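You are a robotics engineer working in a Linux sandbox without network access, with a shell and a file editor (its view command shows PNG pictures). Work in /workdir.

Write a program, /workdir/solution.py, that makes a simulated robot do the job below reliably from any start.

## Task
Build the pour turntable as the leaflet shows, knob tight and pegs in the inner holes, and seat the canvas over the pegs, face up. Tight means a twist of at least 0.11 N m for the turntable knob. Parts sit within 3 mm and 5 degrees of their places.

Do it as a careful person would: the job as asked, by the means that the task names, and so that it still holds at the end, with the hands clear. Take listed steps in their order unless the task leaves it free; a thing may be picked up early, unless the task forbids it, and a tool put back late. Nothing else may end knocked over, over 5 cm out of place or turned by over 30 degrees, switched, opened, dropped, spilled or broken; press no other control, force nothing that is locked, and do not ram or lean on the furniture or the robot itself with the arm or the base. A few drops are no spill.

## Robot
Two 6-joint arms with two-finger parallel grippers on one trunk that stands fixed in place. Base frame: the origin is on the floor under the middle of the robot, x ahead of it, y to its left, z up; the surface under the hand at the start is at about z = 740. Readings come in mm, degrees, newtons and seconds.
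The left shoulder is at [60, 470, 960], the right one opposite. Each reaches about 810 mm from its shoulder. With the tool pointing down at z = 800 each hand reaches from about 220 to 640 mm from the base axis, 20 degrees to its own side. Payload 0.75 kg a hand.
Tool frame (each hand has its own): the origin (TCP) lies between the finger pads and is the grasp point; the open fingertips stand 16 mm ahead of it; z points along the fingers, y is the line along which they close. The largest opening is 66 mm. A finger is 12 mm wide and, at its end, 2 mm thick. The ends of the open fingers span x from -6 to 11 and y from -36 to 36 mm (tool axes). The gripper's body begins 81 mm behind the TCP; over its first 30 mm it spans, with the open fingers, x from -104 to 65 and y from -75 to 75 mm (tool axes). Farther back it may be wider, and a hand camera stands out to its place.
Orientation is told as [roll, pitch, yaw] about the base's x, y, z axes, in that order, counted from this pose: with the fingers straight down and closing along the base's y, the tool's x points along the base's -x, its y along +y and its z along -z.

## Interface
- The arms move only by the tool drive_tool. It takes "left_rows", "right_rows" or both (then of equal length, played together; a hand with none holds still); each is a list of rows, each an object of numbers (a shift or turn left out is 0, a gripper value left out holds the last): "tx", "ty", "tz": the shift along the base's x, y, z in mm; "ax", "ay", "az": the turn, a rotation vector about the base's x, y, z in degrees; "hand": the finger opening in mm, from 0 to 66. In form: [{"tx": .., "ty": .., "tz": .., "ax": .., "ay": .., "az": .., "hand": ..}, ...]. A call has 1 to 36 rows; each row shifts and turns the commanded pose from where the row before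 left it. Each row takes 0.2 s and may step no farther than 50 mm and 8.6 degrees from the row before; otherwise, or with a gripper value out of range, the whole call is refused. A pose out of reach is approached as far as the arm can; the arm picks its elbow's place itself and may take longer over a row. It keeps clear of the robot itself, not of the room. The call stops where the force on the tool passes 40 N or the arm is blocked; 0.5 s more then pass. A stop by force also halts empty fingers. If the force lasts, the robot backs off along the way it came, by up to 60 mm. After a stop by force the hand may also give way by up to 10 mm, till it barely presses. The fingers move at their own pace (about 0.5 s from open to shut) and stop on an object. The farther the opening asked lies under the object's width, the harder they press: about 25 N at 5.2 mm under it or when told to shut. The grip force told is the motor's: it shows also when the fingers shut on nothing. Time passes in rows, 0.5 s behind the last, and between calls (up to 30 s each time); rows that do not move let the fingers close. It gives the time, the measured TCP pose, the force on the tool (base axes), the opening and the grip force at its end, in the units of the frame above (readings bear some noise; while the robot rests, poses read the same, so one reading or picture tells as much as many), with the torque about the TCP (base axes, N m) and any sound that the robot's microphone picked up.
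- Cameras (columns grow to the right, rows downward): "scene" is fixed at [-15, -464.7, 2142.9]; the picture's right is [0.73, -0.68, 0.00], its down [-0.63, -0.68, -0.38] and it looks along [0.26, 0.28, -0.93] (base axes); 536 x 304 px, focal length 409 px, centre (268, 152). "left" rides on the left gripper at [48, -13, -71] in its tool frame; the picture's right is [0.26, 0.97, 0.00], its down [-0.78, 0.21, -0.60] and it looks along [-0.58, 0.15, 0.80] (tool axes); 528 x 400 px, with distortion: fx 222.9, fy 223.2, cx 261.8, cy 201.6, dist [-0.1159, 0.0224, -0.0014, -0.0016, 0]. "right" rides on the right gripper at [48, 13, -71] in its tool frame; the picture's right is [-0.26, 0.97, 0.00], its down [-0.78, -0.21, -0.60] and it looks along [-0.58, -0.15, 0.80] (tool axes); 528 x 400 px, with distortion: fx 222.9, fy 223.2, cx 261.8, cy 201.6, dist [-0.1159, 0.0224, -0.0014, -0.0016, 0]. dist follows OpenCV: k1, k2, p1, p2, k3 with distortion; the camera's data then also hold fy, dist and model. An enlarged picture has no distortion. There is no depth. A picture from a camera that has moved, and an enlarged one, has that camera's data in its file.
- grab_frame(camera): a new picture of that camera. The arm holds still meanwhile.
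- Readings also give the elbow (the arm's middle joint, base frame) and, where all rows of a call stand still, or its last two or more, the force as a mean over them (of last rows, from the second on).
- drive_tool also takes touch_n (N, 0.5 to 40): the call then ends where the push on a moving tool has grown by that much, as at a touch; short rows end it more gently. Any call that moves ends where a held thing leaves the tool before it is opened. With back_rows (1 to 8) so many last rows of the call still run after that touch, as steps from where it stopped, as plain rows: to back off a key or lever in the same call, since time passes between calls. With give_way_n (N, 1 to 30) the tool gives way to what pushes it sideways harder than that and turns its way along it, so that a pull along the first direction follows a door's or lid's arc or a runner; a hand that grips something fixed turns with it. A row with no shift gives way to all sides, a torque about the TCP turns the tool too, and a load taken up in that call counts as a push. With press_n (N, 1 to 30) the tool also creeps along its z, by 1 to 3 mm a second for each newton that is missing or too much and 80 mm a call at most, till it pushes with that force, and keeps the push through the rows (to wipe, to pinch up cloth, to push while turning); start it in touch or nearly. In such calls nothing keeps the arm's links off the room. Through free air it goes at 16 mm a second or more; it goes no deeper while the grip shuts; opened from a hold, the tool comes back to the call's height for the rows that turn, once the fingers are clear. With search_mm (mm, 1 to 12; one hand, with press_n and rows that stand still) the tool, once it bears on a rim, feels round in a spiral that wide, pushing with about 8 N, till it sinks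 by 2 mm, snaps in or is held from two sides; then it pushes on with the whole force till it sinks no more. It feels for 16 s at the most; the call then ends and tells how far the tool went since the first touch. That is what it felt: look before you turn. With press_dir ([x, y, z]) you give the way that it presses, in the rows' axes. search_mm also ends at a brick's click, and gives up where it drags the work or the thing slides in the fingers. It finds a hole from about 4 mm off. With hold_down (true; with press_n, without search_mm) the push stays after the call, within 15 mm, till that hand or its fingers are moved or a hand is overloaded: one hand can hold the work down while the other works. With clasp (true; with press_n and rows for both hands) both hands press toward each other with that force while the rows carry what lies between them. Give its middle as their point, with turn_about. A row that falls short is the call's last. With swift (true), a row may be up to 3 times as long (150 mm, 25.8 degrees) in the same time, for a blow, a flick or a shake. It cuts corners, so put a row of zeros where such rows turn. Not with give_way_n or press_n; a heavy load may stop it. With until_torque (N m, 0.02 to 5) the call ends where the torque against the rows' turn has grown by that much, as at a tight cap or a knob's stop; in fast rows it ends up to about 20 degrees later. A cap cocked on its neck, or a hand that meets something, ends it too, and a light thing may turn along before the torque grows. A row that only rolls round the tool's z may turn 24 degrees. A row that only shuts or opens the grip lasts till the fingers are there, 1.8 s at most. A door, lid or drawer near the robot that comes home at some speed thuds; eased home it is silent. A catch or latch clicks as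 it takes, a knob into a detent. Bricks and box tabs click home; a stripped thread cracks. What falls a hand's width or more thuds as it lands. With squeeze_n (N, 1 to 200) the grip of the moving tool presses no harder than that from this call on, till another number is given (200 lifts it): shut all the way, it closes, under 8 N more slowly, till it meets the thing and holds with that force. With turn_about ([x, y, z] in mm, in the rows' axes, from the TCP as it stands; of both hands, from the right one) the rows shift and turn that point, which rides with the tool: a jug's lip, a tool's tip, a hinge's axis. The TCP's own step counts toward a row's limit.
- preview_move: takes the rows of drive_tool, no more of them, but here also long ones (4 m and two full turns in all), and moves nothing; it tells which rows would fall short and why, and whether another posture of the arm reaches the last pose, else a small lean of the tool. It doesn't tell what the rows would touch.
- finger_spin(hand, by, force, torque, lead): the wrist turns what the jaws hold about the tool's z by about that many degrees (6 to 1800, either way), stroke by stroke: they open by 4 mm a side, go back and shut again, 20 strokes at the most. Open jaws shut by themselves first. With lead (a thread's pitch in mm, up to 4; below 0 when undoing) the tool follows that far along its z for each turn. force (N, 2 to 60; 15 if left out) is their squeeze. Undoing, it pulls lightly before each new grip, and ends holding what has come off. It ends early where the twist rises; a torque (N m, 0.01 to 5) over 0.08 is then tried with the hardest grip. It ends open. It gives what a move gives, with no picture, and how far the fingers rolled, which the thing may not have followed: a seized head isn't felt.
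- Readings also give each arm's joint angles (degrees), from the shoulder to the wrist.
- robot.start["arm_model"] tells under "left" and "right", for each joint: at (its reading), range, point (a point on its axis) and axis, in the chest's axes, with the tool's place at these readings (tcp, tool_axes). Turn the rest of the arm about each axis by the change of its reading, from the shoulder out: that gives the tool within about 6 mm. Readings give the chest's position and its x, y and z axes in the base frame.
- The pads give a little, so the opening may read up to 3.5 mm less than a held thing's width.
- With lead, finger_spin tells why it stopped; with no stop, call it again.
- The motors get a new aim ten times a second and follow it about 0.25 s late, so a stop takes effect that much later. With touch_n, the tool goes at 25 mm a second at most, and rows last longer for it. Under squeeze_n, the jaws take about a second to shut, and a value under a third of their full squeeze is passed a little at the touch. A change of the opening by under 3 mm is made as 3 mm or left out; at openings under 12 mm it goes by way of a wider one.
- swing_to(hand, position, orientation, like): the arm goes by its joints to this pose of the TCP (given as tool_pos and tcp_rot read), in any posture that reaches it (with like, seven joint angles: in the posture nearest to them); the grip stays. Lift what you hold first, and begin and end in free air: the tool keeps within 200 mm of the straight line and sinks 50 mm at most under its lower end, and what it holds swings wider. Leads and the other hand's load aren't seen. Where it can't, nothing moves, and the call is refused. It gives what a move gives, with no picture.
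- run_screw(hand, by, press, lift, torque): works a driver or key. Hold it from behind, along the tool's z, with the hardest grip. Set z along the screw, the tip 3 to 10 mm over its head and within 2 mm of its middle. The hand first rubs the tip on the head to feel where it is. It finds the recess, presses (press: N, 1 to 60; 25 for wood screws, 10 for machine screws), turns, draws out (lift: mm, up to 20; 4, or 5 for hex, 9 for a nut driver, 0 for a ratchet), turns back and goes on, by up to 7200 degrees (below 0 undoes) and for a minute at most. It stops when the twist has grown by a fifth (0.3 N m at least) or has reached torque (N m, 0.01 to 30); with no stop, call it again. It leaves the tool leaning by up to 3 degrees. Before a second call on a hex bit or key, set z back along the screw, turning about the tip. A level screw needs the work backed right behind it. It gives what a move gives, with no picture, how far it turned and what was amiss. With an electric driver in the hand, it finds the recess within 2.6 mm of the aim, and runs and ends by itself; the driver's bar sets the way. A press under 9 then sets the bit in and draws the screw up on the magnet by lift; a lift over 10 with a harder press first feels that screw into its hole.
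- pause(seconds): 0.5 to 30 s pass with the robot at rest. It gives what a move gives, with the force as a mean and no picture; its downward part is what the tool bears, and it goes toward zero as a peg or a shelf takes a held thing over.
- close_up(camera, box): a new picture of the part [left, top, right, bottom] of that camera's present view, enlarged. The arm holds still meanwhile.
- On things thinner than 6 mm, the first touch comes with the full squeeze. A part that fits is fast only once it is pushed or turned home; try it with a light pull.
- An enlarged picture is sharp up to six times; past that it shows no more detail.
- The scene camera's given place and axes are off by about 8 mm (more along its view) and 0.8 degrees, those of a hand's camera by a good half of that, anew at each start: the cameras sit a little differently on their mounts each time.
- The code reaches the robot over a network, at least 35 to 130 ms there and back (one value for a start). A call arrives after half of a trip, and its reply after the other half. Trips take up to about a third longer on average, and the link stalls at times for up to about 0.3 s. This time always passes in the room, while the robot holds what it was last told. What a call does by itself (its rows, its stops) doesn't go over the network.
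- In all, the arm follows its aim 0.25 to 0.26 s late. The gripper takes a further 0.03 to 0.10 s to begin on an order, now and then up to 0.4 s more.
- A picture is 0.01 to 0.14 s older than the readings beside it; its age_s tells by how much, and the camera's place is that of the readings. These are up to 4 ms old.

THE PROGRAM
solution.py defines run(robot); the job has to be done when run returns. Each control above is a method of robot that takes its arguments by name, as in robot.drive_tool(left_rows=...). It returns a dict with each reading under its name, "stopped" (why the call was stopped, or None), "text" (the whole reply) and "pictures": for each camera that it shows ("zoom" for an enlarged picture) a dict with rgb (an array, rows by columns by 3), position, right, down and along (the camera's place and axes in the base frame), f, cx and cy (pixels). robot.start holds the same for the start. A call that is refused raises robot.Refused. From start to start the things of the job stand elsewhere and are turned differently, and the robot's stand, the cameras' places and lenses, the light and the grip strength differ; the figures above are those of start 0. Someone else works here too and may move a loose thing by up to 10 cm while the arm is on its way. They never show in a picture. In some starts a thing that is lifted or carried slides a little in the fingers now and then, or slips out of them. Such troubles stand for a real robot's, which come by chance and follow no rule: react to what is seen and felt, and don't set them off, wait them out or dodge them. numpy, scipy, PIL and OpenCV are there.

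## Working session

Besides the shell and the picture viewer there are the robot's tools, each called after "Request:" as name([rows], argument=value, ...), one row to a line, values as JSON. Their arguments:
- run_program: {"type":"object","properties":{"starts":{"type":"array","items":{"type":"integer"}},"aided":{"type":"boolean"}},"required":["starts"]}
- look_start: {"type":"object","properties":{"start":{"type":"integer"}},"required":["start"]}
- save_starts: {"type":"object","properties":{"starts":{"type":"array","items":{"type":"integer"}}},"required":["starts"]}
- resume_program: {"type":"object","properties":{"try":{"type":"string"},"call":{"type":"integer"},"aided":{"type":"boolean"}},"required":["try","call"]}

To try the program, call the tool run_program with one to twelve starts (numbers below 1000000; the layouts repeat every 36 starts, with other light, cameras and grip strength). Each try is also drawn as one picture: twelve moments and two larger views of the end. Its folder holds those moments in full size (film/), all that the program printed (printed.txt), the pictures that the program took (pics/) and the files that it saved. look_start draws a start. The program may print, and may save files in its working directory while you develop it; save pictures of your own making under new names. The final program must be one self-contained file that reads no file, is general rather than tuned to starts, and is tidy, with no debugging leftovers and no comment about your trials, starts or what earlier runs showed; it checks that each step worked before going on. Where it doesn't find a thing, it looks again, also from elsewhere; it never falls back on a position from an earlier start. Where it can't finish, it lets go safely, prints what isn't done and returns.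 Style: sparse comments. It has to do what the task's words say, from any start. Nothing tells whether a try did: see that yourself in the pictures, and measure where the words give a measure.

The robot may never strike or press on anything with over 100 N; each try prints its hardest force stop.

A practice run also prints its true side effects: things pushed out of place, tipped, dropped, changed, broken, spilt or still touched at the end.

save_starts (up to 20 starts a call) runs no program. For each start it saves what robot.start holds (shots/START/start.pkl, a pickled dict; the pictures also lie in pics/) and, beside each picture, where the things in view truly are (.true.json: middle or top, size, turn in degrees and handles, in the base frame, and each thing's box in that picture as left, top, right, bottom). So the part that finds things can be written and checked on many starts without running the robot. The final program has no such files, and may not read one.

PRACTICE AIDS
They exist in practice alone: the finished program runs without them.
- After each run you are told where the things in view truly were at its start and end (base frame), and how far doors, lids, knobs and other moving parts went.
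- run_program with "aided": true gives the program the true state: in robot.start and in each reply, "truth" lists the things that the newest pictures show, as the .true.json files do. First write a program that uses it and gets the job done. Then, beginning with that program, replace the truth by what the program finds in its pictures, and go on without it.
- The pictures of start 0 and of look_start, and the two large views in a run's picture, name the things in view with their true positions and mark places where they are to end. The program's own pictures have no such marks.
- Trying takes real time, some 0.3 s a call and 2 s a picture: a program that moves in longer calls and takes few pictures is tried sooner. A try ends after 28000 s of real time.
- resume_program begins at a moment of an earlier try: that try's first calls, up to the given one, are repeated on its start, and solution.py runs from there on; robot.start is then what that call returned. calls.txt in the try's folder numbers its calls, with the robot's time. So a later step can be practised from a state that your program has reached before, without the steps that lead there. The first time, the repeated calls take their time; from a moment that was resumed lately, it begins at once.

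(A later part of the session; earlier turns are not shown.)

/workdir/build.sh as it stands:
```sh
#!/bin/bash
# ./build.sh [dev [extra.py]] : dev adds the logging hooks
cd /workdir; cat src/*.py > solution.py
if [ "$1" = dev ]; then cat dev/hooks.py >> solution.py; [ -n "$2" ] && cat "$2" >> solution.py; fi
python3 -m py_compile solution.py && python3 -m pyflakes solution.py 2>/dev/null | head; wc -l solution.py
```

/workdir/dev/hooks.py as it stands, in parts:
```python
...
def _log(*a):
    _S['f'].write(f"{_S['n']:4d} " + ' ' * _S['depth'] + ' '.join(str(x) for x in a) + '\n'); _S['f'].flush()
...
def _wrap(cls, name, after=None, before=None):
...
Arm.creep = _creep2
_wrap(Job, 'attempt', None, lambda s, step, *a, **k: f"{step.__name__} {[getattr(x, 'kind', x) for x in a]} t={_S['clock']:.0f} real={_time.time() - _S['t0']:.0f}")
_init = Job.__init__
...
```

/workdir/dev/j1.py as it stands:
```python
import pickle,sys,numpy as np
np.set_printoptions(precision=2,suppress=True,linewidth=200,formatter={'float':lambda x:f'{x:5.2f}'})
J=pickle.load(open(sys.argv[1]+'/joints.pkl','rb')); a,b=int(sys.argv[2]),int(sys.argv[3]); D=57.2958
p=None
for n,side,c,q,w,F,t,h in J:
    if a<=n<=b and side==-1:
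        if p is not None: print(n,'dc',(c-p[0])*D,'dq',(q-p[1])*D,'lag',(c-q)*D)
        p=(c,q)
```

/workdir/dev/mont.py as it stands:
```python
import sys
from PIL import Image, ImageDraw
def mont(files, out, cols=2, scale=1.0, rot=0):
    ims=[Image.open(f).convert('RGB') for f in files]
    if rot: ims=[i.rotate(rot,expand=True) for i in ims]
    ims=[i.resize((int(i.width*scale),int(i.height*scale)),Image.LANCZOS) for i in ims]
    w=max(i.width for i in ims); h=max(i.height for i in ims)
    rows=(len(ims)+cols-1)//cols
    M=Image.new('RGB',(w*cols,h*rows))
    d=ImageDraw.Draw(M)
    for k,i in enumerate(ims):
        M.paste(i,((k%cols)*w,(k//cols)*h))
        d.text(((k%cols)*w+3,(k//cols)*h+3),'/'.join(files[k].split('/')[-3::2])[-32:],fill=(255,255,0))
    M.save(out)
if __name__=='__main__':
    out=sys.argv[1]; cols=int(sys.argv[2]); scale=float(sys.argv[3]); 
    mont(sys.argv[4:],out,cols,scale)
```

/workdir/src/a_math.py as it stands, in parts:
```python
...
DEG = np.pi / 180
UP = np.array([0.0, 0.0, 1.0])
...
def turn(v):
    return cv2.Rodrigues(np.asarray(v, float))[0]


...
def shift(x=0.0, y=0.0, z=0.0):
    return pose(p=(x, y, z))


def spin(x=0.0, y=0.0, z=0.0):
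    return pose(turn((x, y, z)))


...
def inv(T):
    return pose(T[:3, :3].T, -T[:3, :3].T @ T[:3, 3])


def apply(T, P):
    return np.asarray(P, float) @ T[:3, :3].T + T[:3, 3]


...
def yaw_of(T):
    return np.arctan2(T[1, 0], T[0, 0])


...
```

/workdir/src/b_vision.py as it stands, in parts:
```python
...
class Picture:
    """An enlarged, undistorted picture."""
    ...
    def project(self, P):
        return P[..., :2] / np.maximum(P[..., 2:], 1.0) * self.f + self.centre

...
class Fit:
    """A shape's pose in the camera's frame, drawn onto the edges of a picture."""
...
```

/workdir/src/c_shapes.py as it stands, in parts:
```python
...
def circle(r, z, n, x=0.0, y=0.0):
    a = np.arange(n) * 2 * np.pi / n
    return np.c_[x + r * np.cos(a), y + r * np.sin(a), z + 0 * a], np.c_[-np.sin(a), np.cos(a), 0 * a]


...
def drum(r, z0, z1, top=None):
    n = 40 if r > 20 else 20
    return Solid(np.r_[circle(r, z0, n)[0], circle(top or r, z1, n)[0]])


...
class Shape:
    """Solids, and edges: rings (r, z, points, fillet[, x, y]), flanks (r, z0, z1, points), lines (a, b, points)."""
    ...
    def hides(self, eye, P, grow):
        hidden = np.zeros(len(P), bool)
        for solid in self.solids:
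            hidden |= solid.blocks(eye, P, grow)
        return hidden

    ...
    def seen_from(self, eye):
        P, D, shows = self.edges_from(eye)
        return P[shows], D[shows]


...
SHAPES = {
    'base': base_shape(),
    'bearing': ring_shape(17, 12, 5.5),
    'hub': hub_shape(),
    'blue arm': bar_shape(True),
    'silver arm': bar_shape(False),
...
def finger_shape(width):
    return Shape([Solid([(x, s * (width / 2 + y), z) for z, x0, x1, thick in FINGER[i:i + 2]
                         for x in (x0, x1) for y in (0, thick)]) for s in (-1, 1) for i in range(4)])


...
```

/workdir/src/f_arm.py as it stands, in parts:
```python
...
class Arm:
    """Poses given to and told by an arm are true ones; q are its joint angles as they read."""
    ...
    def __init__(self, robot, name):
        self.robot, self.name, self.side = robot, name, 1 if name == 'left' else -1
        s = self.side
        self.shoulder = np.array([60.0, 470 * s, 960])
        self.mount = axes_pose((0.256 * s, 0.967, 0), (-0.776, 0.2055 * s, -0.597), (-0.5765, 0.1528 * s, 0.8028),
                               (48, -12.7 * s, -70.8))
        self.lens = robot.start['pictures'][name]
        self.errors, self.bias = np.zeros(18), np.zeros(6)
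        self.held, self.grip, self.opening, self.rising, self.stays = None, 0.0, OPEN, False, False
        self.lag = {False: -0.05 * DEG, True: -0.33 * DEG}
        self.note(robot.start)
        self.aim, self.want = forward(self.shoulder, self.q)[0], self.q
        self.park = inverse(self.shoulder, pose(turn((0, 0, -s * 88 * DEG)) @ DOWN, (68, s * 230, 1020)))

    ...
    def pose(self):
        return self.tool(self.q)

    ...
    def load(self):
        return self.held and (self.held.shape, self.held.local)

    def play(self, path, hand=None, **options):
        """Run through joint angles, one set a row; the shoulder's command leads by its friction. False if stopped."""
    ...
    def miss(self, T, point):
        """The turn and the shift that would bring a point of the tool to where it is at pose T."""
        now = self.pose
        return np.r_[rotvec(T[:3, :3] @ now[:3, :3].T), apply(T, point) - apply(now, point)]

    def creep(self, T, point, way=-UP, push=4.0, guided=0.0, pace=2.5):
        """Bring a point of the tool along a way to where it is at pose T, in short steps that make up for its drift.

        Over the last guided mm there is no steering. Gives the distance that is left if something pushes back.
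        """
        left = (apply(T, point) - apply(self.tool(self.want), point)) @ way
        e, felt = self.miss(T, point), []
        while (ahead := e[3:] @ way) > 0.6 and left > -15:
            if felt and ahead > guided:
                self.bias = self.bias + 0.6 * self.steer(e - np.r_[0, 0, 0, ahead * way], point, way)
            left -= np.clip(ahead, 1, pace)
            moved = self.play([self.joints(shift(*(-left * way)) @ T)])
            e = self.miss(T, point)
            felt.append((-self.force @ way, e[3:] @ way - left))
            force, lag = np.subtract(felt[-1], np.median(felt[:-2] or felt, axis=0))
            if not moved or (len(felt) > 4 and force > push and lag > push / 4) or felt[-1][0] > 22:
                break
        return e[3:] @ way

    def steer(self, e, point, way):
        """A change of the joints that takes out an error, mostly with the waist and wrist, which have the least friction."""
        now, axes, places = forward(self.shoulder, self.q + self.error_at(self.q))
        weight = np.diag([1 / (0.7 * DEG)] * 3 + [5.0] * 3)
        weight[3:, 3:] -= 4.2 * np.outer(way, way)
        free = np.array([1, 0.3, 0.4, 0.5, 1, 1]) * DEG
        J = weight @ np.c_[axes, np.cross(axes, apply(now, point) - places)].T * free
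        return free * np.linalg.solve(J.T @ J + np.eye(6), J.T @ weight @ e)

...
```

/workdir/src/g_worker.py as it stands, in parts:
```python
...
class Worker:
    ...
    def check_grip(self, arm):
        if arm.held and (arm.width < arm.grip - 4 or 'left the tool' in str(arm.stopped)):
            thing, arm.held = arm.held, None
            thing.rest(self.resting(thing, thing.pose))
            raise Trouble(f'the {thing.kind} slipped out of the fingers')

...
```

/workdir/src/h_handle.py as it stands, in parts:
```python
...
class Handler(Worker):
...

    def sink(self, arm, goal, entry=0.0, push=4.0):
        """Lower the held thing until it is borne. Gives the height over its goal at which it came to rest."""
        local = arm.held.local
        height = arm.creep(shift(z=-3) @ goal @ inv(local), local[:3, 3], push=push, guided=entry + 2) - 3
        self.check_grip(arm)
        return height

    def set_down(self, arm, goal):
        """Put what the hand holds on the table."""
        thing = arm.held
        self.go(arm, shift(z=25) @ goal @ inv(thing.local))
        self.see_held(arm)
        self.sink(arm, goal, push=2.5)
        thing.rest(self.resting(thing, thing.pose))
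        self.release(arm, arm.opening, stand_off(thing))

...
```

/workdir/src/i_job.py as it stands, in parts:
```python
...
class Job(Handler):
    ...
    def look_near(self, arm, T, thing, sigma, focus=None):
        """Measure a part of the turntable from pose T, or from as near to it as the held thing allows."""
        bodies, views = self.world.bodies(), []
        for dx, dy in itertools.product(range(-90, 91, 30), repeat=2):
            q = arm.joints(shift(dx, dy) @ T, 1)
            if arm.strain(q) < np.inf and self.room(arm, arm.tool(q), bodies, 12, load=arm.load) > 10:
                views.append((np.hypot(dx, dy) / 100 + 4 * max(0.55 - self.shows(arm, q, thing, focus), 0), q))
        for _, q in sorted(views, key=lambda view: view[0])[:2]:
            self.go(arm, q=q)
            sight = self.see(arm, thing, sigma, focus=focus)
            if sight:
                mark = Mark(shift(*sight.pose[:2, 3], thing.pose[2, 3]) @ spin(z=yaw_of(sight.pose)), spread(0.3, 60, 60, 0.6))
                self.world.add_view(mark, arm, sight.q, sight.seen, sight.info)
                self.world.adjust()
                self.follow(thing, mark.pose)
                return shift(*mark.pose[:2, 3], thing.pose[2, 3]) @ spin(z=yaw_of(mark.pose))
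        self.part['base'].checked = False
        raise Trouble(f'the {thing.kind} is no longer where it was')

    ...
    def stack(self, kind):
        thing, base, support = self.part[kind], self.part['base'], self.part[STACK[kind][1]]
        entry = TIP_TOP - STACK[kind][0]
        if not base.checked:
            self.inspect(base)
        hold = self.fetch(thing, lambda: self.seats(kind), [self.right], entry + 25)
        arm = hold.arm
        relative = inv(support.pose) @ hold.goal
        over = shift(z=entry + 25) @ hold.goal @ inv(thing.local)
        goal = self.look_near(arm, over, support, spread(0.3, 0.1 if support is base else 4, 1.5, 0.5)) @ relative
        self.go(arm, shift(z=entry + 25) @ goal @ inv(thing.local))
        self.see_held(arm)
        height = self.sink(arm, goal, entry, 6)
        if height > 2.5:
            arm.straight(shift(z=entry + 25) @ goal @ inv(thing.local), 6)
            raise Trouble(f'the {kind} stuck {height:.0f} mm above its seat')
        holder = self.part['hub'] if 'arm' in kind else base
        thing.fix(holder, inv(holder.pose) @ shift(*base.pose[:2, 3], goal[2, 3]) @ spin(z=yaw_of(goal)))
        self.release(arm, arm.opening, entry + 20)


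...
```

```bash
cd /workdir && dev/L 1 attempt 300 | grep -v 'see r \(hub\|knob\|collar\|silver arm\) .*FAILED'
```

```text
/workdir/runs/020_start17
 48 attempt stack ['bearing'] t=97 real=76
 48 inspect bearing
 50 see r bearing share 0.88 n 132 d 173 off 4.4 err [0.6 1.7 -0.4] tilt 0.2/0
 51 see r hub share 0.83 n 225 d 258 off 2.4 err [0.9 3.4 -1.6] yaw 0.4 tilt 0.4/0
 52 plan bearing right cost 0.4 lean 0 open 52 q [4. 35. 101. 5. 45. -5.] -> [440. -100. 769.] q [42. 48. 67. 5. 66. -3.]
 54 see r bearing share 0.03 n 130 d 141 off 4.8 FAILED
 54 TROUBLE the bearing is no longer where it was
 54 inspect bearing
 56 see r bearing share 0.04 n 131 d 167 off 14.1 FAILED
 58 see r bearing share 0.03 n 132 d 172 off 18.3 FAILED
 65 read_map base[440, -100] bear[476, -364] hub[598, -459] blue[285, -296] silv[363, -423] coll[517, -347] knob[495, -286] canv[463, 310] rack[280, 310] leaf[635, -58] peg[294, 76] peg[329, 264] peg[262, 462] peg[284, 341]
 67 see r bearing share 0.91 n 132 d 167 off 0.8 err [-0.3 2.4 0.2] tilt 0.0/0
 68 see r collar share 0.96 n 56 d 172 off 1.2 err [-0.3 3.1 0.2] tilt 0.2/0
 69 see r knob share 0.66 n 98 d 154 off 1.3 err [-1.2 2.7 0.6] tilt 0.5/0
 69 plan bearing right cost 0.4 lean 0 open 52 q [12. 35. 100. 5. 46. 3.] -> [440. -100. 769.] q [42. 48. 67. 5. 66. -3.]
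 71 see r bearing share 0.88 n 129 d 139 off 1.2 err [-0.4 1.4 0.7] tilt 0.0/0
 82 creep -> -0.1 n 9 entry: lat 2.3 0.7 1.7 ang 0.7 F0 2.2 after: maxlat 1.7 maxFxy 0.9 maxF 0.0 end F 2.6 1.1 2.8
 83 take width 33.0
 86 see r bearing share 0.95 n 102 d 100 off 1.3 err [-0.2 1. 0.3] tilt 0.7/1 moved [0.1 0.1 -0. -0.9 -0.2 0.9]
 88 see r base share 0.98 n 117 d 213 off 1.4 err [-3.2 0. 1.2] tilt 0.1/0
 90 see r bearing share 0.96 n 102 d 100 off 0.0 err [-3.5 -1. 1.2] tilt 0.8/1 moved [0. 0.1 -0. 0. 0. -0.]
 129 creep -> 4.9 n 39 entry: lat 0.8 1.0 0.8 ang 0.3 F0 1.7 after: maxlat 1.1 maxFxy 5.7 maxF 2.8 end F 2.2 7.1 11.3
 131 attempt stack ['hub'] t=191 real=157
 131 plan hub right cost 2.1 lean 0 open 66 q [-1. 52. 64. 5. 65. -40.] -> [440. -101. 781.] q [42. 46. 67. 5. 68. -42.]
 133 see r hub share 0.89 n 220 d 162 off 2.4 err [0.8 1.7 -1.1] yaw 0.9 tilt 0.3/0
 143 creep -> 0.4 n 8 entry: lat 1.1 0.9 1.3 ang 0.3 F0 1.7 after: maxlat 1.3 maxFxy 5.1 maxF 0.0 end F 0.8 2.3 1.2
 144 take width 53.2
 147 see r hub share 0.87 n 186 d 110 off 0.5 err [0.4 1.5 -0.6] yaw 0.7 tilt 0.5/0 moved [-0.2 -0.2 -0.8 0.4 0.2 -0.2]
 149 see r base share 0.94 n 93 d 247 off 1.8 err [-1.8 0.1 1.2] tilt 0.1/0
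 151 see r hub share 0.87 n 187 d 110 off 0.0 err [-2.3 -1.1 0.8] yaw 0.1 tilt 1.1/1 moved [0.1 0.1 -0. -0. -0. 0.]
 161 creep -> 62.2 n 10 entry: lat 1.1 0.6 0.6 ang 0.1 F0 0.7 after: maxlat 0.6 maxFxy 1.1 maxF 0.0 end F 0.3 1.1 9.0
 164 see r hub share 0.88 n 186 d 110 off 0.0 err [1. 1.4 -0.5] yaw 0.1 tilt 0.4/0 moved [-0.1 -0. -0.1 0. -0. 0.]
 175 creep -> 2.3 n 11 entry: lat 1.9 1.1 0.6 ang 0.5 F0 1.7 after: maxlat 0.6 maxFxy 4.5 maxF 0.0 end F 1.8 3.9 6.7
 177 inspect hub
 179 see r hub share 0.87 n 233 d 204 off 0.9 err [0.2 1.6 -0.3] yaw 1.8 tilt 0.3/0
 179 plan hub right cost 2.1 lean 0 open 66 q [0. 31. 105. 5. 44. -24.] -> [441. -101. 781.] q [42. 46. 66. 5. 68. 30.]
 181 see r hub share 0.90 n 225 d 161 off 1.5 err [0.9 0.8 -0.4] yaw 0.7 tilt 0.1/0
 193 creep -> -0.5 n 10 entry: lat 0.6 1.0 1.7 ang 0.3 F0 2.4 after: maxlat 1.8 maxFxy 2.7 maxF 0.0 end F 2.4 3.0 2.0
 194 take width 53.2
 197 see r hub share 0.87 n 180 d 111 off 0.7 err [-0.1 0.4 -1.] yaw 0.4 tilt 0.3/0 moved [0. 0. -0.1 0.3 0.6 -0.2]
 199 see r base share 0.95 n 99 d 239 off 2.6 err [-4.1 0.8 0.4] tilt 0.1/0
 201 see r hub share 0.89 n 180 d 111 off 0.0 err [-4. -0.4 1.] yaw 0.8 tilt 0.6/1 moved [-0. -0.1 0.4 -0. -0. -0.]
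 215 creep -> 54.3 n 14 entry: lat 0.5 1.1 0.4 ang 0.2 F0 0.5 after: maxlat 1.4 maxFxy 2.5 maxF 1.6 end F 1.2 3.2 9.1
 216 TROUBLE the hub stuck 51 mm above its seat
 216 CRASH Trouble('the hub stuck 51 mm above its seat') [('run', 1688), ('run', 1580), ('attempt', 1493), ('stack', 1570)]
 216 END t=291 real=247
```

```bash
cd /workdir && R=runs/020_start17/ov; python3 dev/mont.py view/a.png 2 0.9 $R/0149_base.jpg $R/0151_hub.jpg $R/0088_base.jpg $R/0069_knob.jpg
```

```text
(no output)
```

View /workdir/view/a.png

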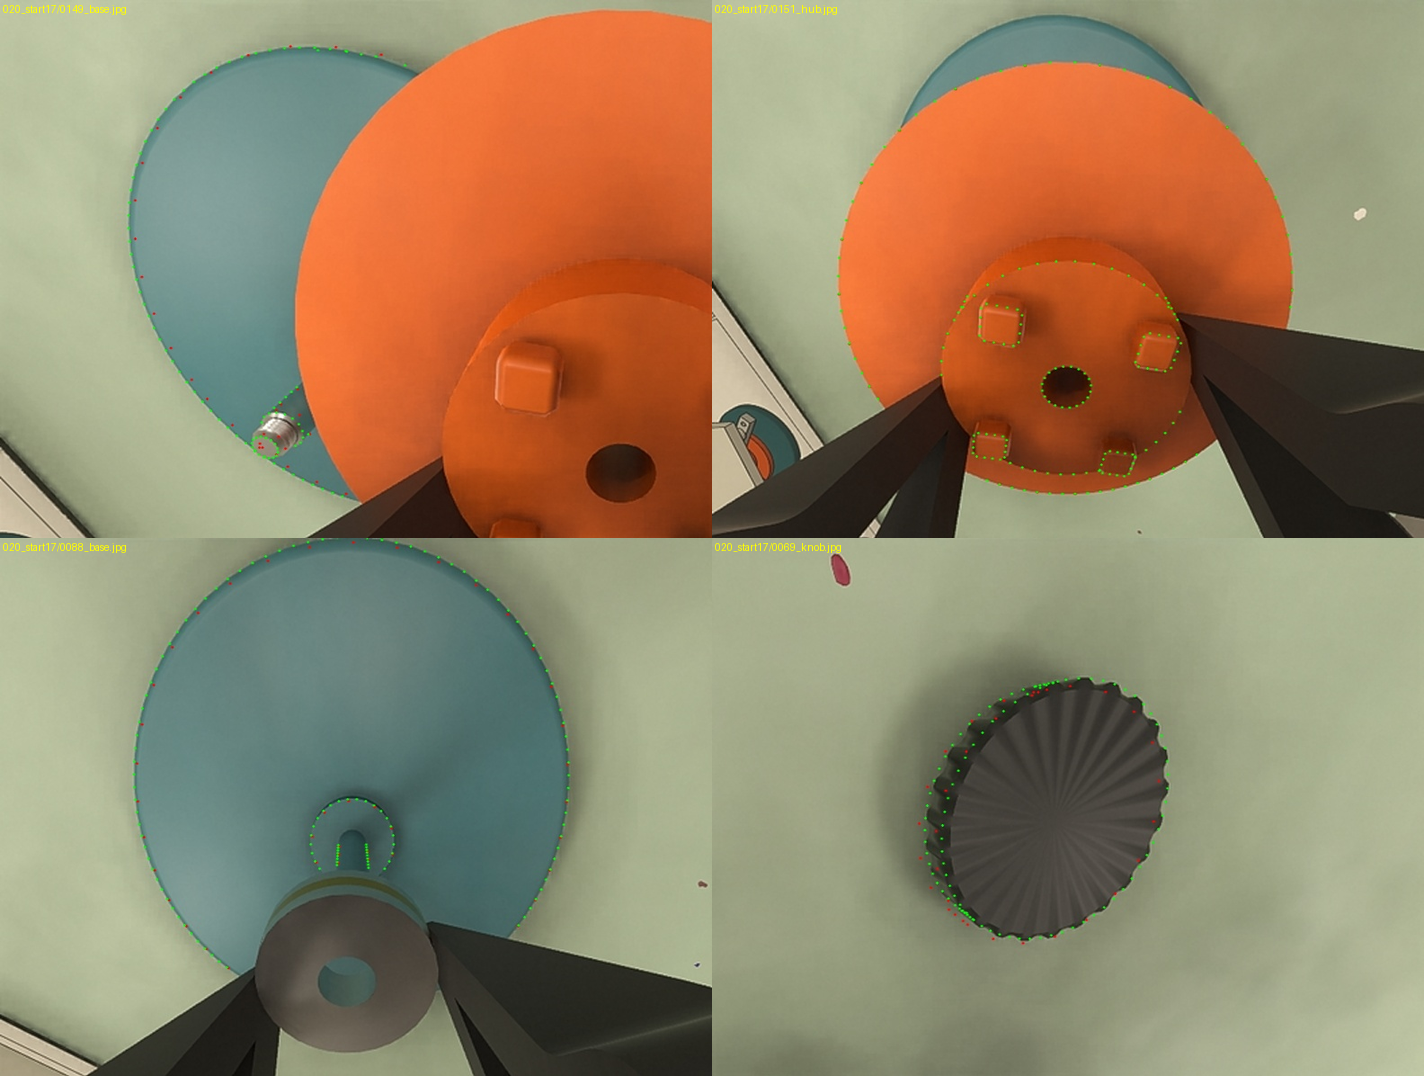

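```bash
cd /workdir && python3 - <<'EOF'
p='/workdir/src/f_arm.py'; s=open(p).read()
s=s.replace('''    def steer(self, e, point, way):''','''    def rub(self, point, sizes):
        """Rub a point that presses down on a rim to and fro in a star. True as soon as it has sunk."""
        home, start = self.want, apply(self.pose, point)
        bearing = np.arctan2(*(start - self.shoulder)[1::-1])
        for k, size in enumerate(sizes):
            for sign in (1, -1):
                way = turn((0, 0, bearing + k * 111 * DEG))[:, 0]
                goal = home + self.steer(np.r_[0, 0, 0, sign * size * way], point, 0 * UP)
                self.play(list(np.linspace(self.want, goal, int(3 * size) + 1)[1:]))
                if apply(self.pose, point)[2] < start[2] - 1.3 and self.force[2] < 7:
                    return True
        self.play(list(np.linspace(self.want, home, 6)[1:]))
        return False

    def steer(self, e, point, way):''')
open(p,'w').write(s)
p='/workdir/src/h_handle.py'; s=open(p).read()
a=s.index("    def sink(self"); b=s.index("    def set_down(self")
s=s[:a]+'''    def sink(self, arm, goal, entry=0.0, push=4.0):
        """Lower the held thing until it is borne, and rub it off any rim. Gives its height over the goal then."""
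        local, point = arm.held.local, arm.held.local[:3, 3]
        for _ in range(5):
            height = arm.creep(shift(z=-3) @ goal @ inv(local), point, push=push, guided=entry + 2) - 3
            self.check_grip(arm)
            if not 3 < height < entry + 4 or not arm.rub(point, (2, 2, 2, 3, 3, 3, 4, 4, 4)):
                break
            goal = shift(*-arm.miss(goal @ inv(local), point)[3:5]) @ goal
            entry = min(entry, height)
        return height

'''+s[b:]
open(p,'w').write(s)
p='/workdir/src/f_arm.py'; s=open(p).read()
s=s.replace("""            force, lag = np.subtract(felt[-1], np.median(felt[:-2] or felt, axis=0))
            if not moved or (len(felt) > 4 and force > push and lag > push / 4) or felt[-1][0] > 22:
                break
""","""            if len(felt) > 4:
                self.drag = np.median(felt[:-2])
            if not moved or felt[-1] > (self.drag + push if len(felt) > 4 or ahead < guided else 20):
                break
""")
s=s.replace("felt.append((-self.force @ way, e[3:] @ way - left))","felt.append(-self.force @ way)")
s=s.replace("and self.force[2] < 7:","and self.force[2] < self.drag + 5:")
s=s.replace("self.errors, self.bias = np.zeros(18), np.zeros(6)","self.errors, self.bias, self.drag = np.zeros(18), np.zeros(6), 2.0")
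open(p,'w').write(s)
p='/workdir/src/i_job.py'; s=open(p).read()
s=s.replace("if height > 2.5:","if height > 3:")
s=s.replace("""                return shift(*mark.pose[:2, 3], thing.pose[2, 3]) @ spin(z=yaw_of(mark.pose))""","""                top = apply(mark.pose, (0, 0, thing.shape.high[2]))
                return shift(*top[:2], thing.pose[2, 3]) @ spin(z=yaw_of(mark.pose))""")
open(p,'w').write(s)
p='/workdir/dev/hooks.py'; s=open(p).read()
s=s.replace("_wrap(Job, 'attempt'","""_rub = Arm.rub
def _rub2(s, point, *a, **k):
    t = []; play = s.play; p0 = apply(s.pose, point)
    def play2(*a, **kk):
        r = play(*a, **kk); d = apply(s.pose, point) - p0; t.append(f'({d[0]:.1f},{d[1]:.1f},{d[2]:.1f}|{s.force[2]:.0f})'); return r
    s.play = play2
    try: r = _rub(s, point, *a, **k)
    finally: del s.play
    _log('rub', r, ' '.join(t)); return r
Arm.rub = _rub2
_wrap(Job, 'attempt'""")
open(p,'w').write(s)
EOF
./build.sh dev
```

```text
1722 solution.py
```

Request:
run_program(starts=[17], aided=true)

```text
start 17: the program ran to its end; ended at 528 s after 424 calls; force stops 0; side effects: none; picture: runs/021_start17/film.png
truly, at the start (base frame, mm): turntable base middle [443.0, -101.0, 790.0], turned -35.0 degrees; thrust bearing middle [482.0, -425.0, 746.0], turned -157.0 degrees; turntable hub middle [598.0, -463.0, 756.0], turned 20.0 degrees; blue turntable arm middle [285.0, -297.0, 746.0], turned -87.0 degrees; silver turntable arm middle [361.0, -424.0, 746.0], turned 85.0 degrees; brass collar middle [518.0, -349.0, 746.0], turned -176.0 degrees; canvas peg middle [266.0, 457.0, 762.0], turned 124.0 degrees; canvas peg middle [285.0, 335.0, 767.0], turned -90.0 degrees; canvas peg middle [332.0, 262.0, 762.0], turned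 55.0 degrees; canvas peg middle [295.0, 74.0, 762.0], turned -85.0 degrees; class canvas middle [465.0, 310.0, 793.0], turned -90.0 degrees; turntable knob middle [497.0, -288.0, 747.0], turned -62.0 degrees
truly, at the end (base frame, mm): turntable base middle [442.0, -102.0, 790.0], turned -35.0 degrees; turntable hub middle [442.0, -102.0, 797.0], turned 104.0 degrees; blue turntable arm middle [442.0, -102.0, 813.0], turned -166.0 degrees; silver turntable arm middle [442.0, -102.0, 813.0], turned 103.0 degrees; brass collar middle [442.0, -102.0, 825.0], turned 172.0 degrees; canvas peg middle [266.0, 457.0, 762.0], turned 124.0 degrees; canvas peg middle [285.0, 335.0, 767.0], turned -90.0 degrees; canvas peg middle [332.0, 262.0, 762.0], turned 55.0 degrees; canvas peg middle [295.0, 74.0, 762.0], turned -85.0 degrees; class canvas middle [465.0, 310.0, 793.0], turned -90.0 degrees; turntable knob middle [497.0, -288.0, 747.0], turned -62.0 degrees; turntable leaflet middle [731.0, -72.0, 873.0], turned -96.0 degrees
Trying again: the collar stuck 13 mm above its seat.
```

```bash
cd /workdir && dev/L 1 attempt 400 | grep -v 'see r \(hub\|knob\|collar\|silver arm\) .*FAILED'
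```

```text
/workdir/runs/021_start17
 48 attempt stack ['bearing'] t=96 real=68
 48 inspect bearing
 50 see r bearing share 0.88 n 132 d 172 off 3.0 err [1.3 2.5 -0.5] tilt 0.1/0
 51 see r hub share 0.83 n 224 d 257 off 4.1 err [1.9 3.8 -1.3] yaw 0.6 tilt 0.2/0
 52 plan bearing right cost 0.4 lean 0 open 52 q [4. 35. 101. 5. 45. -5.] -> [440. -100. 769.] q [42. 48. 67. 5. 66. 1.]
 54 see r bearing share 0.90 n 129 d 139 off 0.4 err [1.4 2. -0.1] tilt 0.1/0
 65 creep -> -0.6 n 9 entry: lat 0.8 1.1 1.1 ang 0.1 F0 1.9 after: maxlat 1.9 maxFxy 3.8 maxF 0.0 end F 1.2 1.4 2.5
 66 take width 32.5
 69 see r bearing share 0.96 n 96 d 102 off 0.4 err [1. 0.9 -0.2] tilt 0.3/0 moved [0.3 0. 0. 0.1 0.1 0.3]
 71 see r base share 0.99 n 132 d 214 off 0.6 err [-3. 1. 0.5] tilt 0.1/0
 73 see r bearing share 0.96 n 96 d 102 off 0.0 err [-2.9 0.5 0.5] tilt 0.7/1 moved [0.1 0.1 0. -0. 0. 0.]
 87 creep -> 66.9 n 14 entry: lat 0.9 0.4 0.5 ang 0.3 F0 1.9 after: maxlat 1.2 maxFxy 2.2 maxF 3.2 end F 1.9 6.3 13.4
 94 rub True (0.4,-0.0,-0.1|9) (0.3,-0.2,-0.1|9) (0.3,-0.2,-0.1|6) (0.4,-0.1,-0.1|6) (0.5,-0.1,-0.2|6) (0.6,-0.0,-0.1|6) (1.6,0.2,-5.5|-0)
 98 creep -> 58.7 n 4 entry: lat 0.2 ang 0.2 F0 1.0 after: maxlat 0.3 maxFxy 3.5 maxF 1.6 end F 1.6 7.7 9.4
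 106 rub True (0.1,0.1,-0.4|9) (-0.0,-0.1,-0.7|7) (-0.2,-0.1,-0.8|5) (-0.1,-0.1,-1.0|8) (-0.1,-0.2,-1.2|5) (0.0,0.1,-1.5|10) (0.1,0.0,-2.0|8) (-0.1,-0.2,-2.4|5)
 107 creep -> 56.2 n 1 entry: lat 0.1 ang 0.3 F0 8.2 after: maxlat 0.1 maxFxy 4.4 maxF 0.0 end F 8.2
 109 rub True (0.0,0.2,-1.9|7) (0.0,-0.0,-2.4|5)
 129 creep -> 4.6 n 20 entry: lat 0.2 ang 0.4 F0 6.9 after: maxlat 0.5 maxFxy 4.8 maxF 6.9 end F 1.7 5.5 8.3
 131 attempt stack ['hub'] t=194 real=154
 131 plan hub right cost 2.1 lean 0 open 66 q [-1. 52. 64. 5. 65. 5.] -> [440. -100. 781.] q [42. 46. 67. 5. 68. -38.]
 133 see r hub share 0.89 n 221 d 163 off 2.1 err [0.8 3.2 -1.5] yaw 0.8 tilt 0.2/0
 143 creep -> -1.4 n 8 entry: lat 1.2 1.3 2.3 ang 0.2 F0 2.0 after: maxlat 2.4 maxFxy 9.3 maxF 0.0 end F 3.7 1.9 2.5
 144 take width 52.4
 147 see r hub share 0.87 n 180 d 111 off 1.3 err [1. 2.5 -1.5] yaw 0.8 tilt 0.1/0 moved [0. 0.1 -0.6 0.9 -0.1 -0.9]
 149 see r base share 0.94 n 118 d 246 off 1.4 err [-2. 0.6 1.] tilt 0.2/0
 151 see r hub share 0.91 n 180 d 111 off 0.0 err [-2. -0.4 0.4] yaw 1.1 tilt 0.8/1 moved [0. 0. -0. -0. -0. -0.]
 165 creep -> 54.1 n 14 entry: lat 1.3 0.9 1.3 ang 0.4 F0 1.4 after: maxlat 1.3 maxFxy 2.1 maxF 5.4 end F 1.2 3.3 7.7
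 167 rub True (0.1,0.8,-0.3|6) (-0.8,-0.2,-2.9|2)
 188 creep -> 3.9 n 21 entry: lat 0.3 ang 0.3 F0 0.8 after: maxlat 0.6 maxFxy 6.0 maxF 6.1 end F 2.5 6.4 8.3
 190 attempt stack ['blue arm'] t=259 real=212
 190 inspect blue arm
 192 see r blue arm share 0.92 n 290 d 209 off 2.5 err [1.2 -0.1 0.5] yaw 1.2 tilt 0.4/0
 192 plan blue arm right cost 2.0 lean 0 open 38 q [30. 16. 139. 5. 26. -58.] -> [441. -100. 808.] q [43. 39. 76. 5. 66. 33.]
 194 see r blue arm share 0.88 n 247 d 155 off 0.8 err [1.7 0.2 -0.3] yaw 1.2 tilt 0.3/0
 206 creep -> -0.2 n 10 entry: lat 0.4 0.2 0.9 ang 0.3 F0 2.7 after: maxlat 0.9 maxFxy 1.7 maxF 0.0 end F 2.7 2.2 2.2
 207 take width 19.5
 210 see r blue arm share 0.92 n 79 d 119 off 1.0 err [1.4 -1.2 0.9] yaw 1.0 tilt 0.9/1 moved [0.3 0. -0.3 0.4 -0. 1.]
 212 see r hub share 0.86 n 150 d 179 off 1.9 err [-3.7 0.9 0.8] yaw 0.4 tilt 0.0/0
 214 see r blue arm share 0.90 n 81 d 120 off 0.5 err [-3. 0.6 1.3] yaw 0.9 tilt 0.8/1 moved [-0.1 1.3 0.4 -0.5 0.1 -0.]
 238 creep -> 3.3 n 24 entry: lat 0.8 0.1 0.1 ang 0.2 F0 0.8 after: maxlat 1.3 maxFxy 2.5 maxF 2.0 end F 1.6 5.6 8.0
 240 attempt stack ['silver arm'] t=308 real=254
 240 inspect silver arm
 243 see r silver arm share 0.89 n 272 d 211 off 1.4 err [1.6 1.2 -0.7] yaw 0.9 tilt 0.5/0
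 243 plan silver arm right cost 2.3 lean 0 open 38 q [1. 20. 132. 5. 29. -79.] -> [439. -100. 808.] q [39. 41. 73. 5. 67. -60.]
 245 see r silver arm share 0.87 n 230 d 154 off 2.6 err [2.6 -0.8 -1.1] yaw 1.1 tilt 0.5/0
 256 creep -> -0.3 n 9 entry: lat 0.6 0.7 0.7 ang 0.3 F0 2.5 after: maxlat 0.7 maxFxy 2.3 maxF 0.0 end F 2.8 2.4 2.8
 257 take width 19.5
 260 see r silver arm share 0.85 n 79 d 120 off 0.4 err [2.8 -1.2 0.4] yaw 0.9 tilt 1.5/1 moved [-0.3 -1.7 -0.1 0.3 -0.2 0.2]
 262 see r blue arm share 0.87 n 165 d 164 off 1.0 err [-2.7 -0.1 0.8] yaw 1.0 tilt 0.1/0
 264 see r silver arm share 0.88 n 79 d 120 off 0.3 err [-2.4 -0.5 0.8] yaw 1.1 tilt 0.6/3 moved [-0.4 0. 0. 0.1 -0. 0.3]
 281 creep -> 20.9 n 17 entry: lat 0.8 0.3 0.6 ang 0.1 F0 0.5 after: maxlat 0.7 maxFxy 3.4 maxF 4.2 end F 4.2 6.3 7.7
 283 rub True (0.7,-0.0,-1.4|7) (-0.6,-1.1,-7.2|-1)
 292 creep -> 1.5 n 9 entry: lat 0.1 ang 0.1 F0 0.5 after: maxlat 1.6 maxFxy 4.1 maxF 7.5 end F 7.5 8.3 13.1
 294 attempt stack ['collar'] t=366 real=314
 294 inspect collar
 297 see r collar share 0.93 n 133 d 170 off 3.2 err [0.7 1.8 0.3] tilt 0.0/0
 298 see r knob share 0.68 n 103 d 200 off 2.9 err [0. -0.1 1.] tilt 0.3/0
 298 plan collar right cost 6.2 lean 0 open 44 q [13. 42. 87. 5. 52. 33.] -> [439. -100. 820.] q [42. 44. 65. 5. 72. 31.]
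 300 see r collar share 0.95 n 132 d 138 off 1.2 err [-0.6 2.6 0.2] tilt 0.1/0
 311 creep -> -0.2 n 9 entry: lat 0.5 1.6 2.1 ang 0.6 F0 1.9 after: maxlat 2.1 maxFxy 1.2 maxF 0.0 end F 1.7 2.2 3.0
 312 take width 23.2
 315 see r collar share 0.99 n 87 d 100 off 0.9 err [-0.8 1.7 0.5] tilt 0.3/0 moved [0.2 -0. -0. -0.1 0.1 0.9]
 317 see r base share 0.95 n 90 d 215 off 1.1 err [-3.5 0.5 1.1] tilt 0.1/0
 319 see r collar share 0.99 n 87 d 100 off 0.1 err [-4.1 0.3 1.2] tilt 0.1/0 moved [-0.1 -0. 0. -0. 0. 0.1]
 341 creep -> 15.9 n 22 entry: lat 1.7 1.3 0.1 ang 0.6 F0 0.3 after: maxlat 1.6 maxFxy 7.8 maxF 2.1 end F 2.0 2.2 20.8
 360 rub False (-1.4,-0.8,-13.4|10) (-1.5,-0.9,-13.4|10) (-1.7,-1.0,-13.3|9) (-1.5,-0.8,-13.5|12) (-1.6,-1.0,-13.4|8) (-1.6,-0.9,-13.4|14) (-1.3,-0.8,-13.5|17) (-1.7,-1.0,-13.4|10) (-1.5,-0.9,-13.4|14) (-1.5,-0.9,-13.4|15) (-1.6,-1.1,-13.4|15) (-1.4,-0.8,-13.4|13) (-1.2,-0.7,-13.5|14) (-1.8,-1.0,-13.3|8) (-1.6,-0.9,-13.4|11) (-1.6,-1.0,-13.4|13) (-1.7,-1.2,-13.3|10) (-1.3,-0.7,-13.5|13) (-1.3,-0.
 363 see r collar share 0.99 n 87 d 99 off 1.5 err [-1.2 1.1 1.5] tilt 0.3/0 moved [0.1 0.3 0. -0.5 0.1 1.4]
 374 creep -> 4.5 n 11 entry: lat 2.1 1.0 1.1 ang 0.4 F0 2.2 after: maxlat 1.1 maxFxy 1.8 maxF 0.0 end F 0.9 3.5 10.1
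 376 inspect collar
 379 see r collar share 0.97 n 133 d 167 off 0.8 err [-0.8 1.6 0.6] tilt 0.2/0
 379 plan collar right cost 6.3 lean 9 open 44 q [26. 27. 117. 15. 29. -37.] -> [440. -100. 820.] q [44. 38. 76. -0. 59. 36.]
 381 see r collar share 0.96 n 133 d 140 off 1.0 err [0.1 1.1 0.6] tilt 0.2/0
 392 creep -> -0.6 n 9 entry: lat 0.7 0.8 1.3 ang 0.6 F0 2.9 after: maxlat 1.3 maxFxy 5.1 maxF 0.0 end F 3.1 2.7 2.3
 393 take width 23.4
 396 see r collar share 0.99 n 84 d 100 off 1.6 err [-0. 0.7 1.1] tilt 0.3/0 moved [0.1 -0.4 0. 0.6 0.4 1.4]
 398 see r base share 0.96 n 67 d 209 off 1.4 err [-3.4 0.7 0.4] tilt 0.1/0
 400 see r collar share 0.98 n 84 d 100 off 0.0 err [-3.3 -0.3 1.3] tilt 0.5/1 moved [-0. -0.1 0. 0. -0. 0.]
 414 creep -> 16.2 n 14 entry: lat 0.5 0.3 0.4 ang 1.0 F0 0.3 after: maxlat 2.4 maxFxy 3.8 maxF 0.0 end F 1.6 0.8 7.2
 416 rub True (0.8,1.0,-0.6|5) (0.5,1.1,-2.9|1)
 422 creep -> 3.4 n 6 entry: lat 0.3 ang 0.5 F0 3.0 after: maxlat 0.4 maxFxy 7.1 maxF 3.9 end F 3.5 3.5 9.8
 424 END t=528 real=546
```

```bash
cd /workdir && cat > dev/cr.py <<'EOF'
import pickle,sys,numpy as np
np.set_printoptions(precision=1,suppress=True,linewidth=250)
for n,t in pickle.load(open(sys.argv[1]+'/creeps.pkl','rb')):
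    if str(n) in sys.argv[2:]:
        print(n); [print(' ',k,t[:,i]) for i,k in enumerate(('ahead','lat','F','Fxy'))]
EOF
python3 dev/cr.py runs/021_start17 341 87 292 311; python3 dev/j1.py runs/021_start17 331 343
```

```text
87
  ahead [93.5 92.5 88.1 87.4 85.6 82.6 80.7 79.2 76.8 74.6 71.3 68.2 67.2 66.9]
  lat [2.3 1.7 0.3 0.7 0.6 0.3 0.5 0.9 0.4 0.5 0.7 1.2 1.1 1.1]
  F [ 2.   1.2  1.2  2.   0.8  1.   2.3  2.1  1.9  3.2  1.7  1.9  6.3 13.4]
  Fxy [0.5 1.2 3.1 2.4 2.9 3.1 1.4 2.7 2.1 1.9 0.4 1.7 1.5 2.2]
292
  ahead [13.  11.7 11.2 10.9  4.8  1.8  1.5  1.5  1.5]
  lat [0.1 0.3 0.4 1.1 0.8 1.  1.1 1.2 1.6]
  F [ 0.5  5.7  5.8  4.8  0.6  1.4  7.5  8.3 13.1]
  Fxy [0.7 4.  1.5 1.1 2.3 2.  1.7 0.5 4.1]
311
  ahead [20.6 17.  14.3 10.6  8.   5.9  4.9  2.7 -0.2]
  lat [1.5 2.1 1.7 2.4 0.9 0.5 1.6 2.1 1.3]
  F [2.1 1.1 1.8 1.3 2.7 2.  1.7 2.2 3. ]
  Fxy [1.6 2.6 3.2 6.  4.1 4.4 2.5 1.2 1.2]
341
  ahead [47.6 47.3 46.  44.7 43.9 42.9 41.6 38.5 38.1 38.  37.9 37.6 34.7 32.3 30.9 29.7 24.6 24.  21.9 19.3 17.1 15.9]
  lat [1.8 0.3 0.4 0.4 0.5 1.2 1.4 0.3 1.8 1.4 1.1 2.1 1.6 1.5 1.3 1.7 1.3 0.1 0.8 1.3 1.1 1.6]
  F [-0.3 -0.1  0.1 -0.3 -0.5  0.3  0.3  1.4 -0.3  1.1  0.6  2.5  0.8 -0.1  1.4  1.5 -0.3  0.7  2.1  2.   2.2 20.8]
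  Fxy [11.3  8.9  9.1  9.1  8.3  7.7  5.7  7.   1.1  0.4  0.6  3.8  5.3  6.9  1.8  1.9  8.8  0.4  0.4  2.8  2.9  7.8]
332 dc [ 0.06  0.19  0.15 -0.10  0.00  0.08] dq [ 0.03  0.24  0.12 -0.11 -0.14 -0.36] lag [ 0.01 -0.65 -0.12 -0.34  0.06  0.23]
333 dc [ 0.03  0.20  0.15 -0.02 -0.08  0.23] dq [-0.02  0.17  0.17 -0.25  0.01  0.34] lag [ 0.06 -0.62 -0.14 -0.11 -0.04  0.12]
334 dc [ 0.07  0.20  0.13  0.07 -0.26  0.03] dq [ 0.03  0.16 -0.01 -0.03 -0.02  0.13] lag [ 0.10 -0.58  0.00 -0.01 -0.28  0.02]
335 dc [ 0.06  0.23  0.10  0.07 -0.26  0.02] dq [ 0.02  0.13 -0.01 -0.01 -0.36  0.10] lag [ 0.14 -0.49  0.11  0.08 -0.18 -0.07]
336 dc [ 0.07  0.26  0.02 -0.02  0.00  0.08] dq [ 0.10  0.39  0.32 -0.02  0.02 -0.01] lag [ 0.11 -0.62 -0.19  0.09 -0.20  0.02]
337 dc [ 0.02  0.12  0.28  0.03 -0.69  0.05] dq [ 0.03  0.04  0.05  0.02 -0.45 -0.00] lag [ 0.09 -0.53  0.04  0.10 -0.43  0.07]
338 dc [-0.00  0.29 -0.04 -0.00 -0.11 -0.01] dq [-0.04  0.25 -0.05  0.10 -0.26  0.01] lag [ 0.13 -0.50  0.05 -0.00 -0.28  0.04]
339 dc [ 0.00  0.19  0.15  0.01 -0.34  0.07] dq [ 0.04  0.14  0.26 -0.10 -0.57  0.02] lag [ 0.09 -0.45 -0.06  0.10 -0.06  0.09]
340 dc [-0.01  0.18  0.16  0.01 -0.34 -0.04] dq [ 0.02  0.10  0.25  0.01 -0.35 -0.01] lag [ 0.06 -0.36 -0.15  0.10 -0.04  0.06]
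341 dc [-0.01  2.62  0.10  0.02 -0.31 -0.04] dq [-0.02  0.19 -0.11  0.00 -0.08  0.07] lag [ 0.07  2.07  0.06  0.12 -0.27 -0.05]
342 dc [ 0.01  0.01 -0.04 -0.03 -0.48  0.08] dq [ 0.02  1.49 -0.07  0.07 -0.39 -0.06] lag [ 0.06  0.59  0.10  0.02 -0.37  0.09]
343 dc [ 0.00 -0.10  0.19 -0.00  0.84 -0.03] dq [-0.00 -0.03  0.06  0.00 -0.03 -0.00] lag [ 0.06  0.52  0.23  0.02  0.50  0.06]
```

```bash
cd /workdir && cat > dev/fitlib.py <<'EOF'
import pickle,glob,sys
exec(''.join(open(f).read() for f in sorted(glob.glob('/workdir/src/[a-c]_*.py'))))
np.set_printoptions(precision=2,suppress=True,linewidth=200)
def load(f):
    d=pickle.load(open(f,'rb')); p=Picture(dict(rgb=d['rgb'],f=d['f'][0],fy=d['f'][1],cx=d['centre'][0]+.5,cy=d['centre'][1]+.5,right=(1,0,0),down=(0,1,0),along=(0,0,1),position=(0,0,0)))
    H=[(M,SHAPES[n] if isinstance(n,str) else finger_shape(n),g) for M,n,g in d['hiders'] or []]
    d['hidden']=lambda P: np.any([np.zeros(len(P),bool)]+[s.hides(M[:3,3],apply(M,P),g) for M,s,g in H],axis=0); d['pic']=p; d['file']=f
    return d
def refit(d,shape,reach=6): return Fit(d['pic'],shape,d['pose'],d['expected'],np.linalg.inv(d['cov']),d['hidden'],reach)
def tune(ds,make,x,steps,rounds=2):
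    x=list(x); sc=lambda x:np.mean([refit(d,make(*x)).share for d in ds]); best=sc(x); print('start',best)
    for r in range(rounds):
        for i,s in enumerate(steps):
            for sg in (1,-1):
                while True:
                    y=list(x); y[i]+=sg*s/(1+r); v=sc(y)
                    if v<=best+1e-3: break
                    x,best=y,v
        print(np.array(x),best)
    return x
def draw(d,shape,T=None,zoom=1.5,crop=True):
    T=refit(d,shape).pose if T is None else T; p=d['pic']; P=apply(T,shape.seen_from(inv(T)[:3,3])[0]); uv=p.project(P[~d['hidden'](P)])
    lo,hi=np.clip(uv.min(0)-15,0,p.size).astype(int),np.clip(uv.max(0)+15,0,p.size).astype(int); im=p.rgb[lo[1]:hi[1],lo[0]:hi[0],::-1]; z=420/max(im.shape[:2])
    im=cv2.resize(im,None,fx=z,fy=z,interpolation=cv2.INTER_CUBIC)
    for u,v in (uv-lo+.5)*z-.5: cv2.circle(im,(int(u*16),int(v*16)),12,(0,255,0),-1,cv2.LINE_AA,4)
    out=np.zeros((420,420,3),np.uint8); out[:im.shape[0],:im.shape[1]]=im[:420,:420]; return out
def show(ims,cols=4): ims=ims+[ims[0]*0]*(-len(ims)%cols); cv2.imwrite('/workdir/view/a.png',np.vstack([np.hstack(ims[i:i+cols]) for i in range(0,len(ims),cols)]))
EOF
cat > dev/f1.py <<'EOF'
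exec(open('dev/fitlib.py').read())
ds=[d for d in map(load,glob.glob('runs/*/ov/*_knob.pkl')) if d['pose'] is not None]; print(len(ds))
def mk(r1=15.4,r2=16.6,z2=12.5,z0=1,top=14): return Shape([drum(r2,z0,z2),drum(r2-1,z2,top,r1)],[(r1,top,60,0),(r2,z2,60,2e-3),(r2,z0,60,0)],[(r2,2,11,6)])
x=tune(ds,mk,(15.4,16.6,12.5,1),(.3,.3,.6,.6)); show([draw(d,mk(*x)) for d in ds[:4]])
EOF
python3 dev/f1.py; grep -h END runs/019*/log.txt runs/016*/log.txt
```

```text
4
start 0.6490185065358807
[15.4 16.9 12.5  1.6] 0.675262698002513
[15.7  17.05 12.5   1.3 ] 0.763741753356102
 155 END t=323 real=178
 130 END t=170 real=112
```

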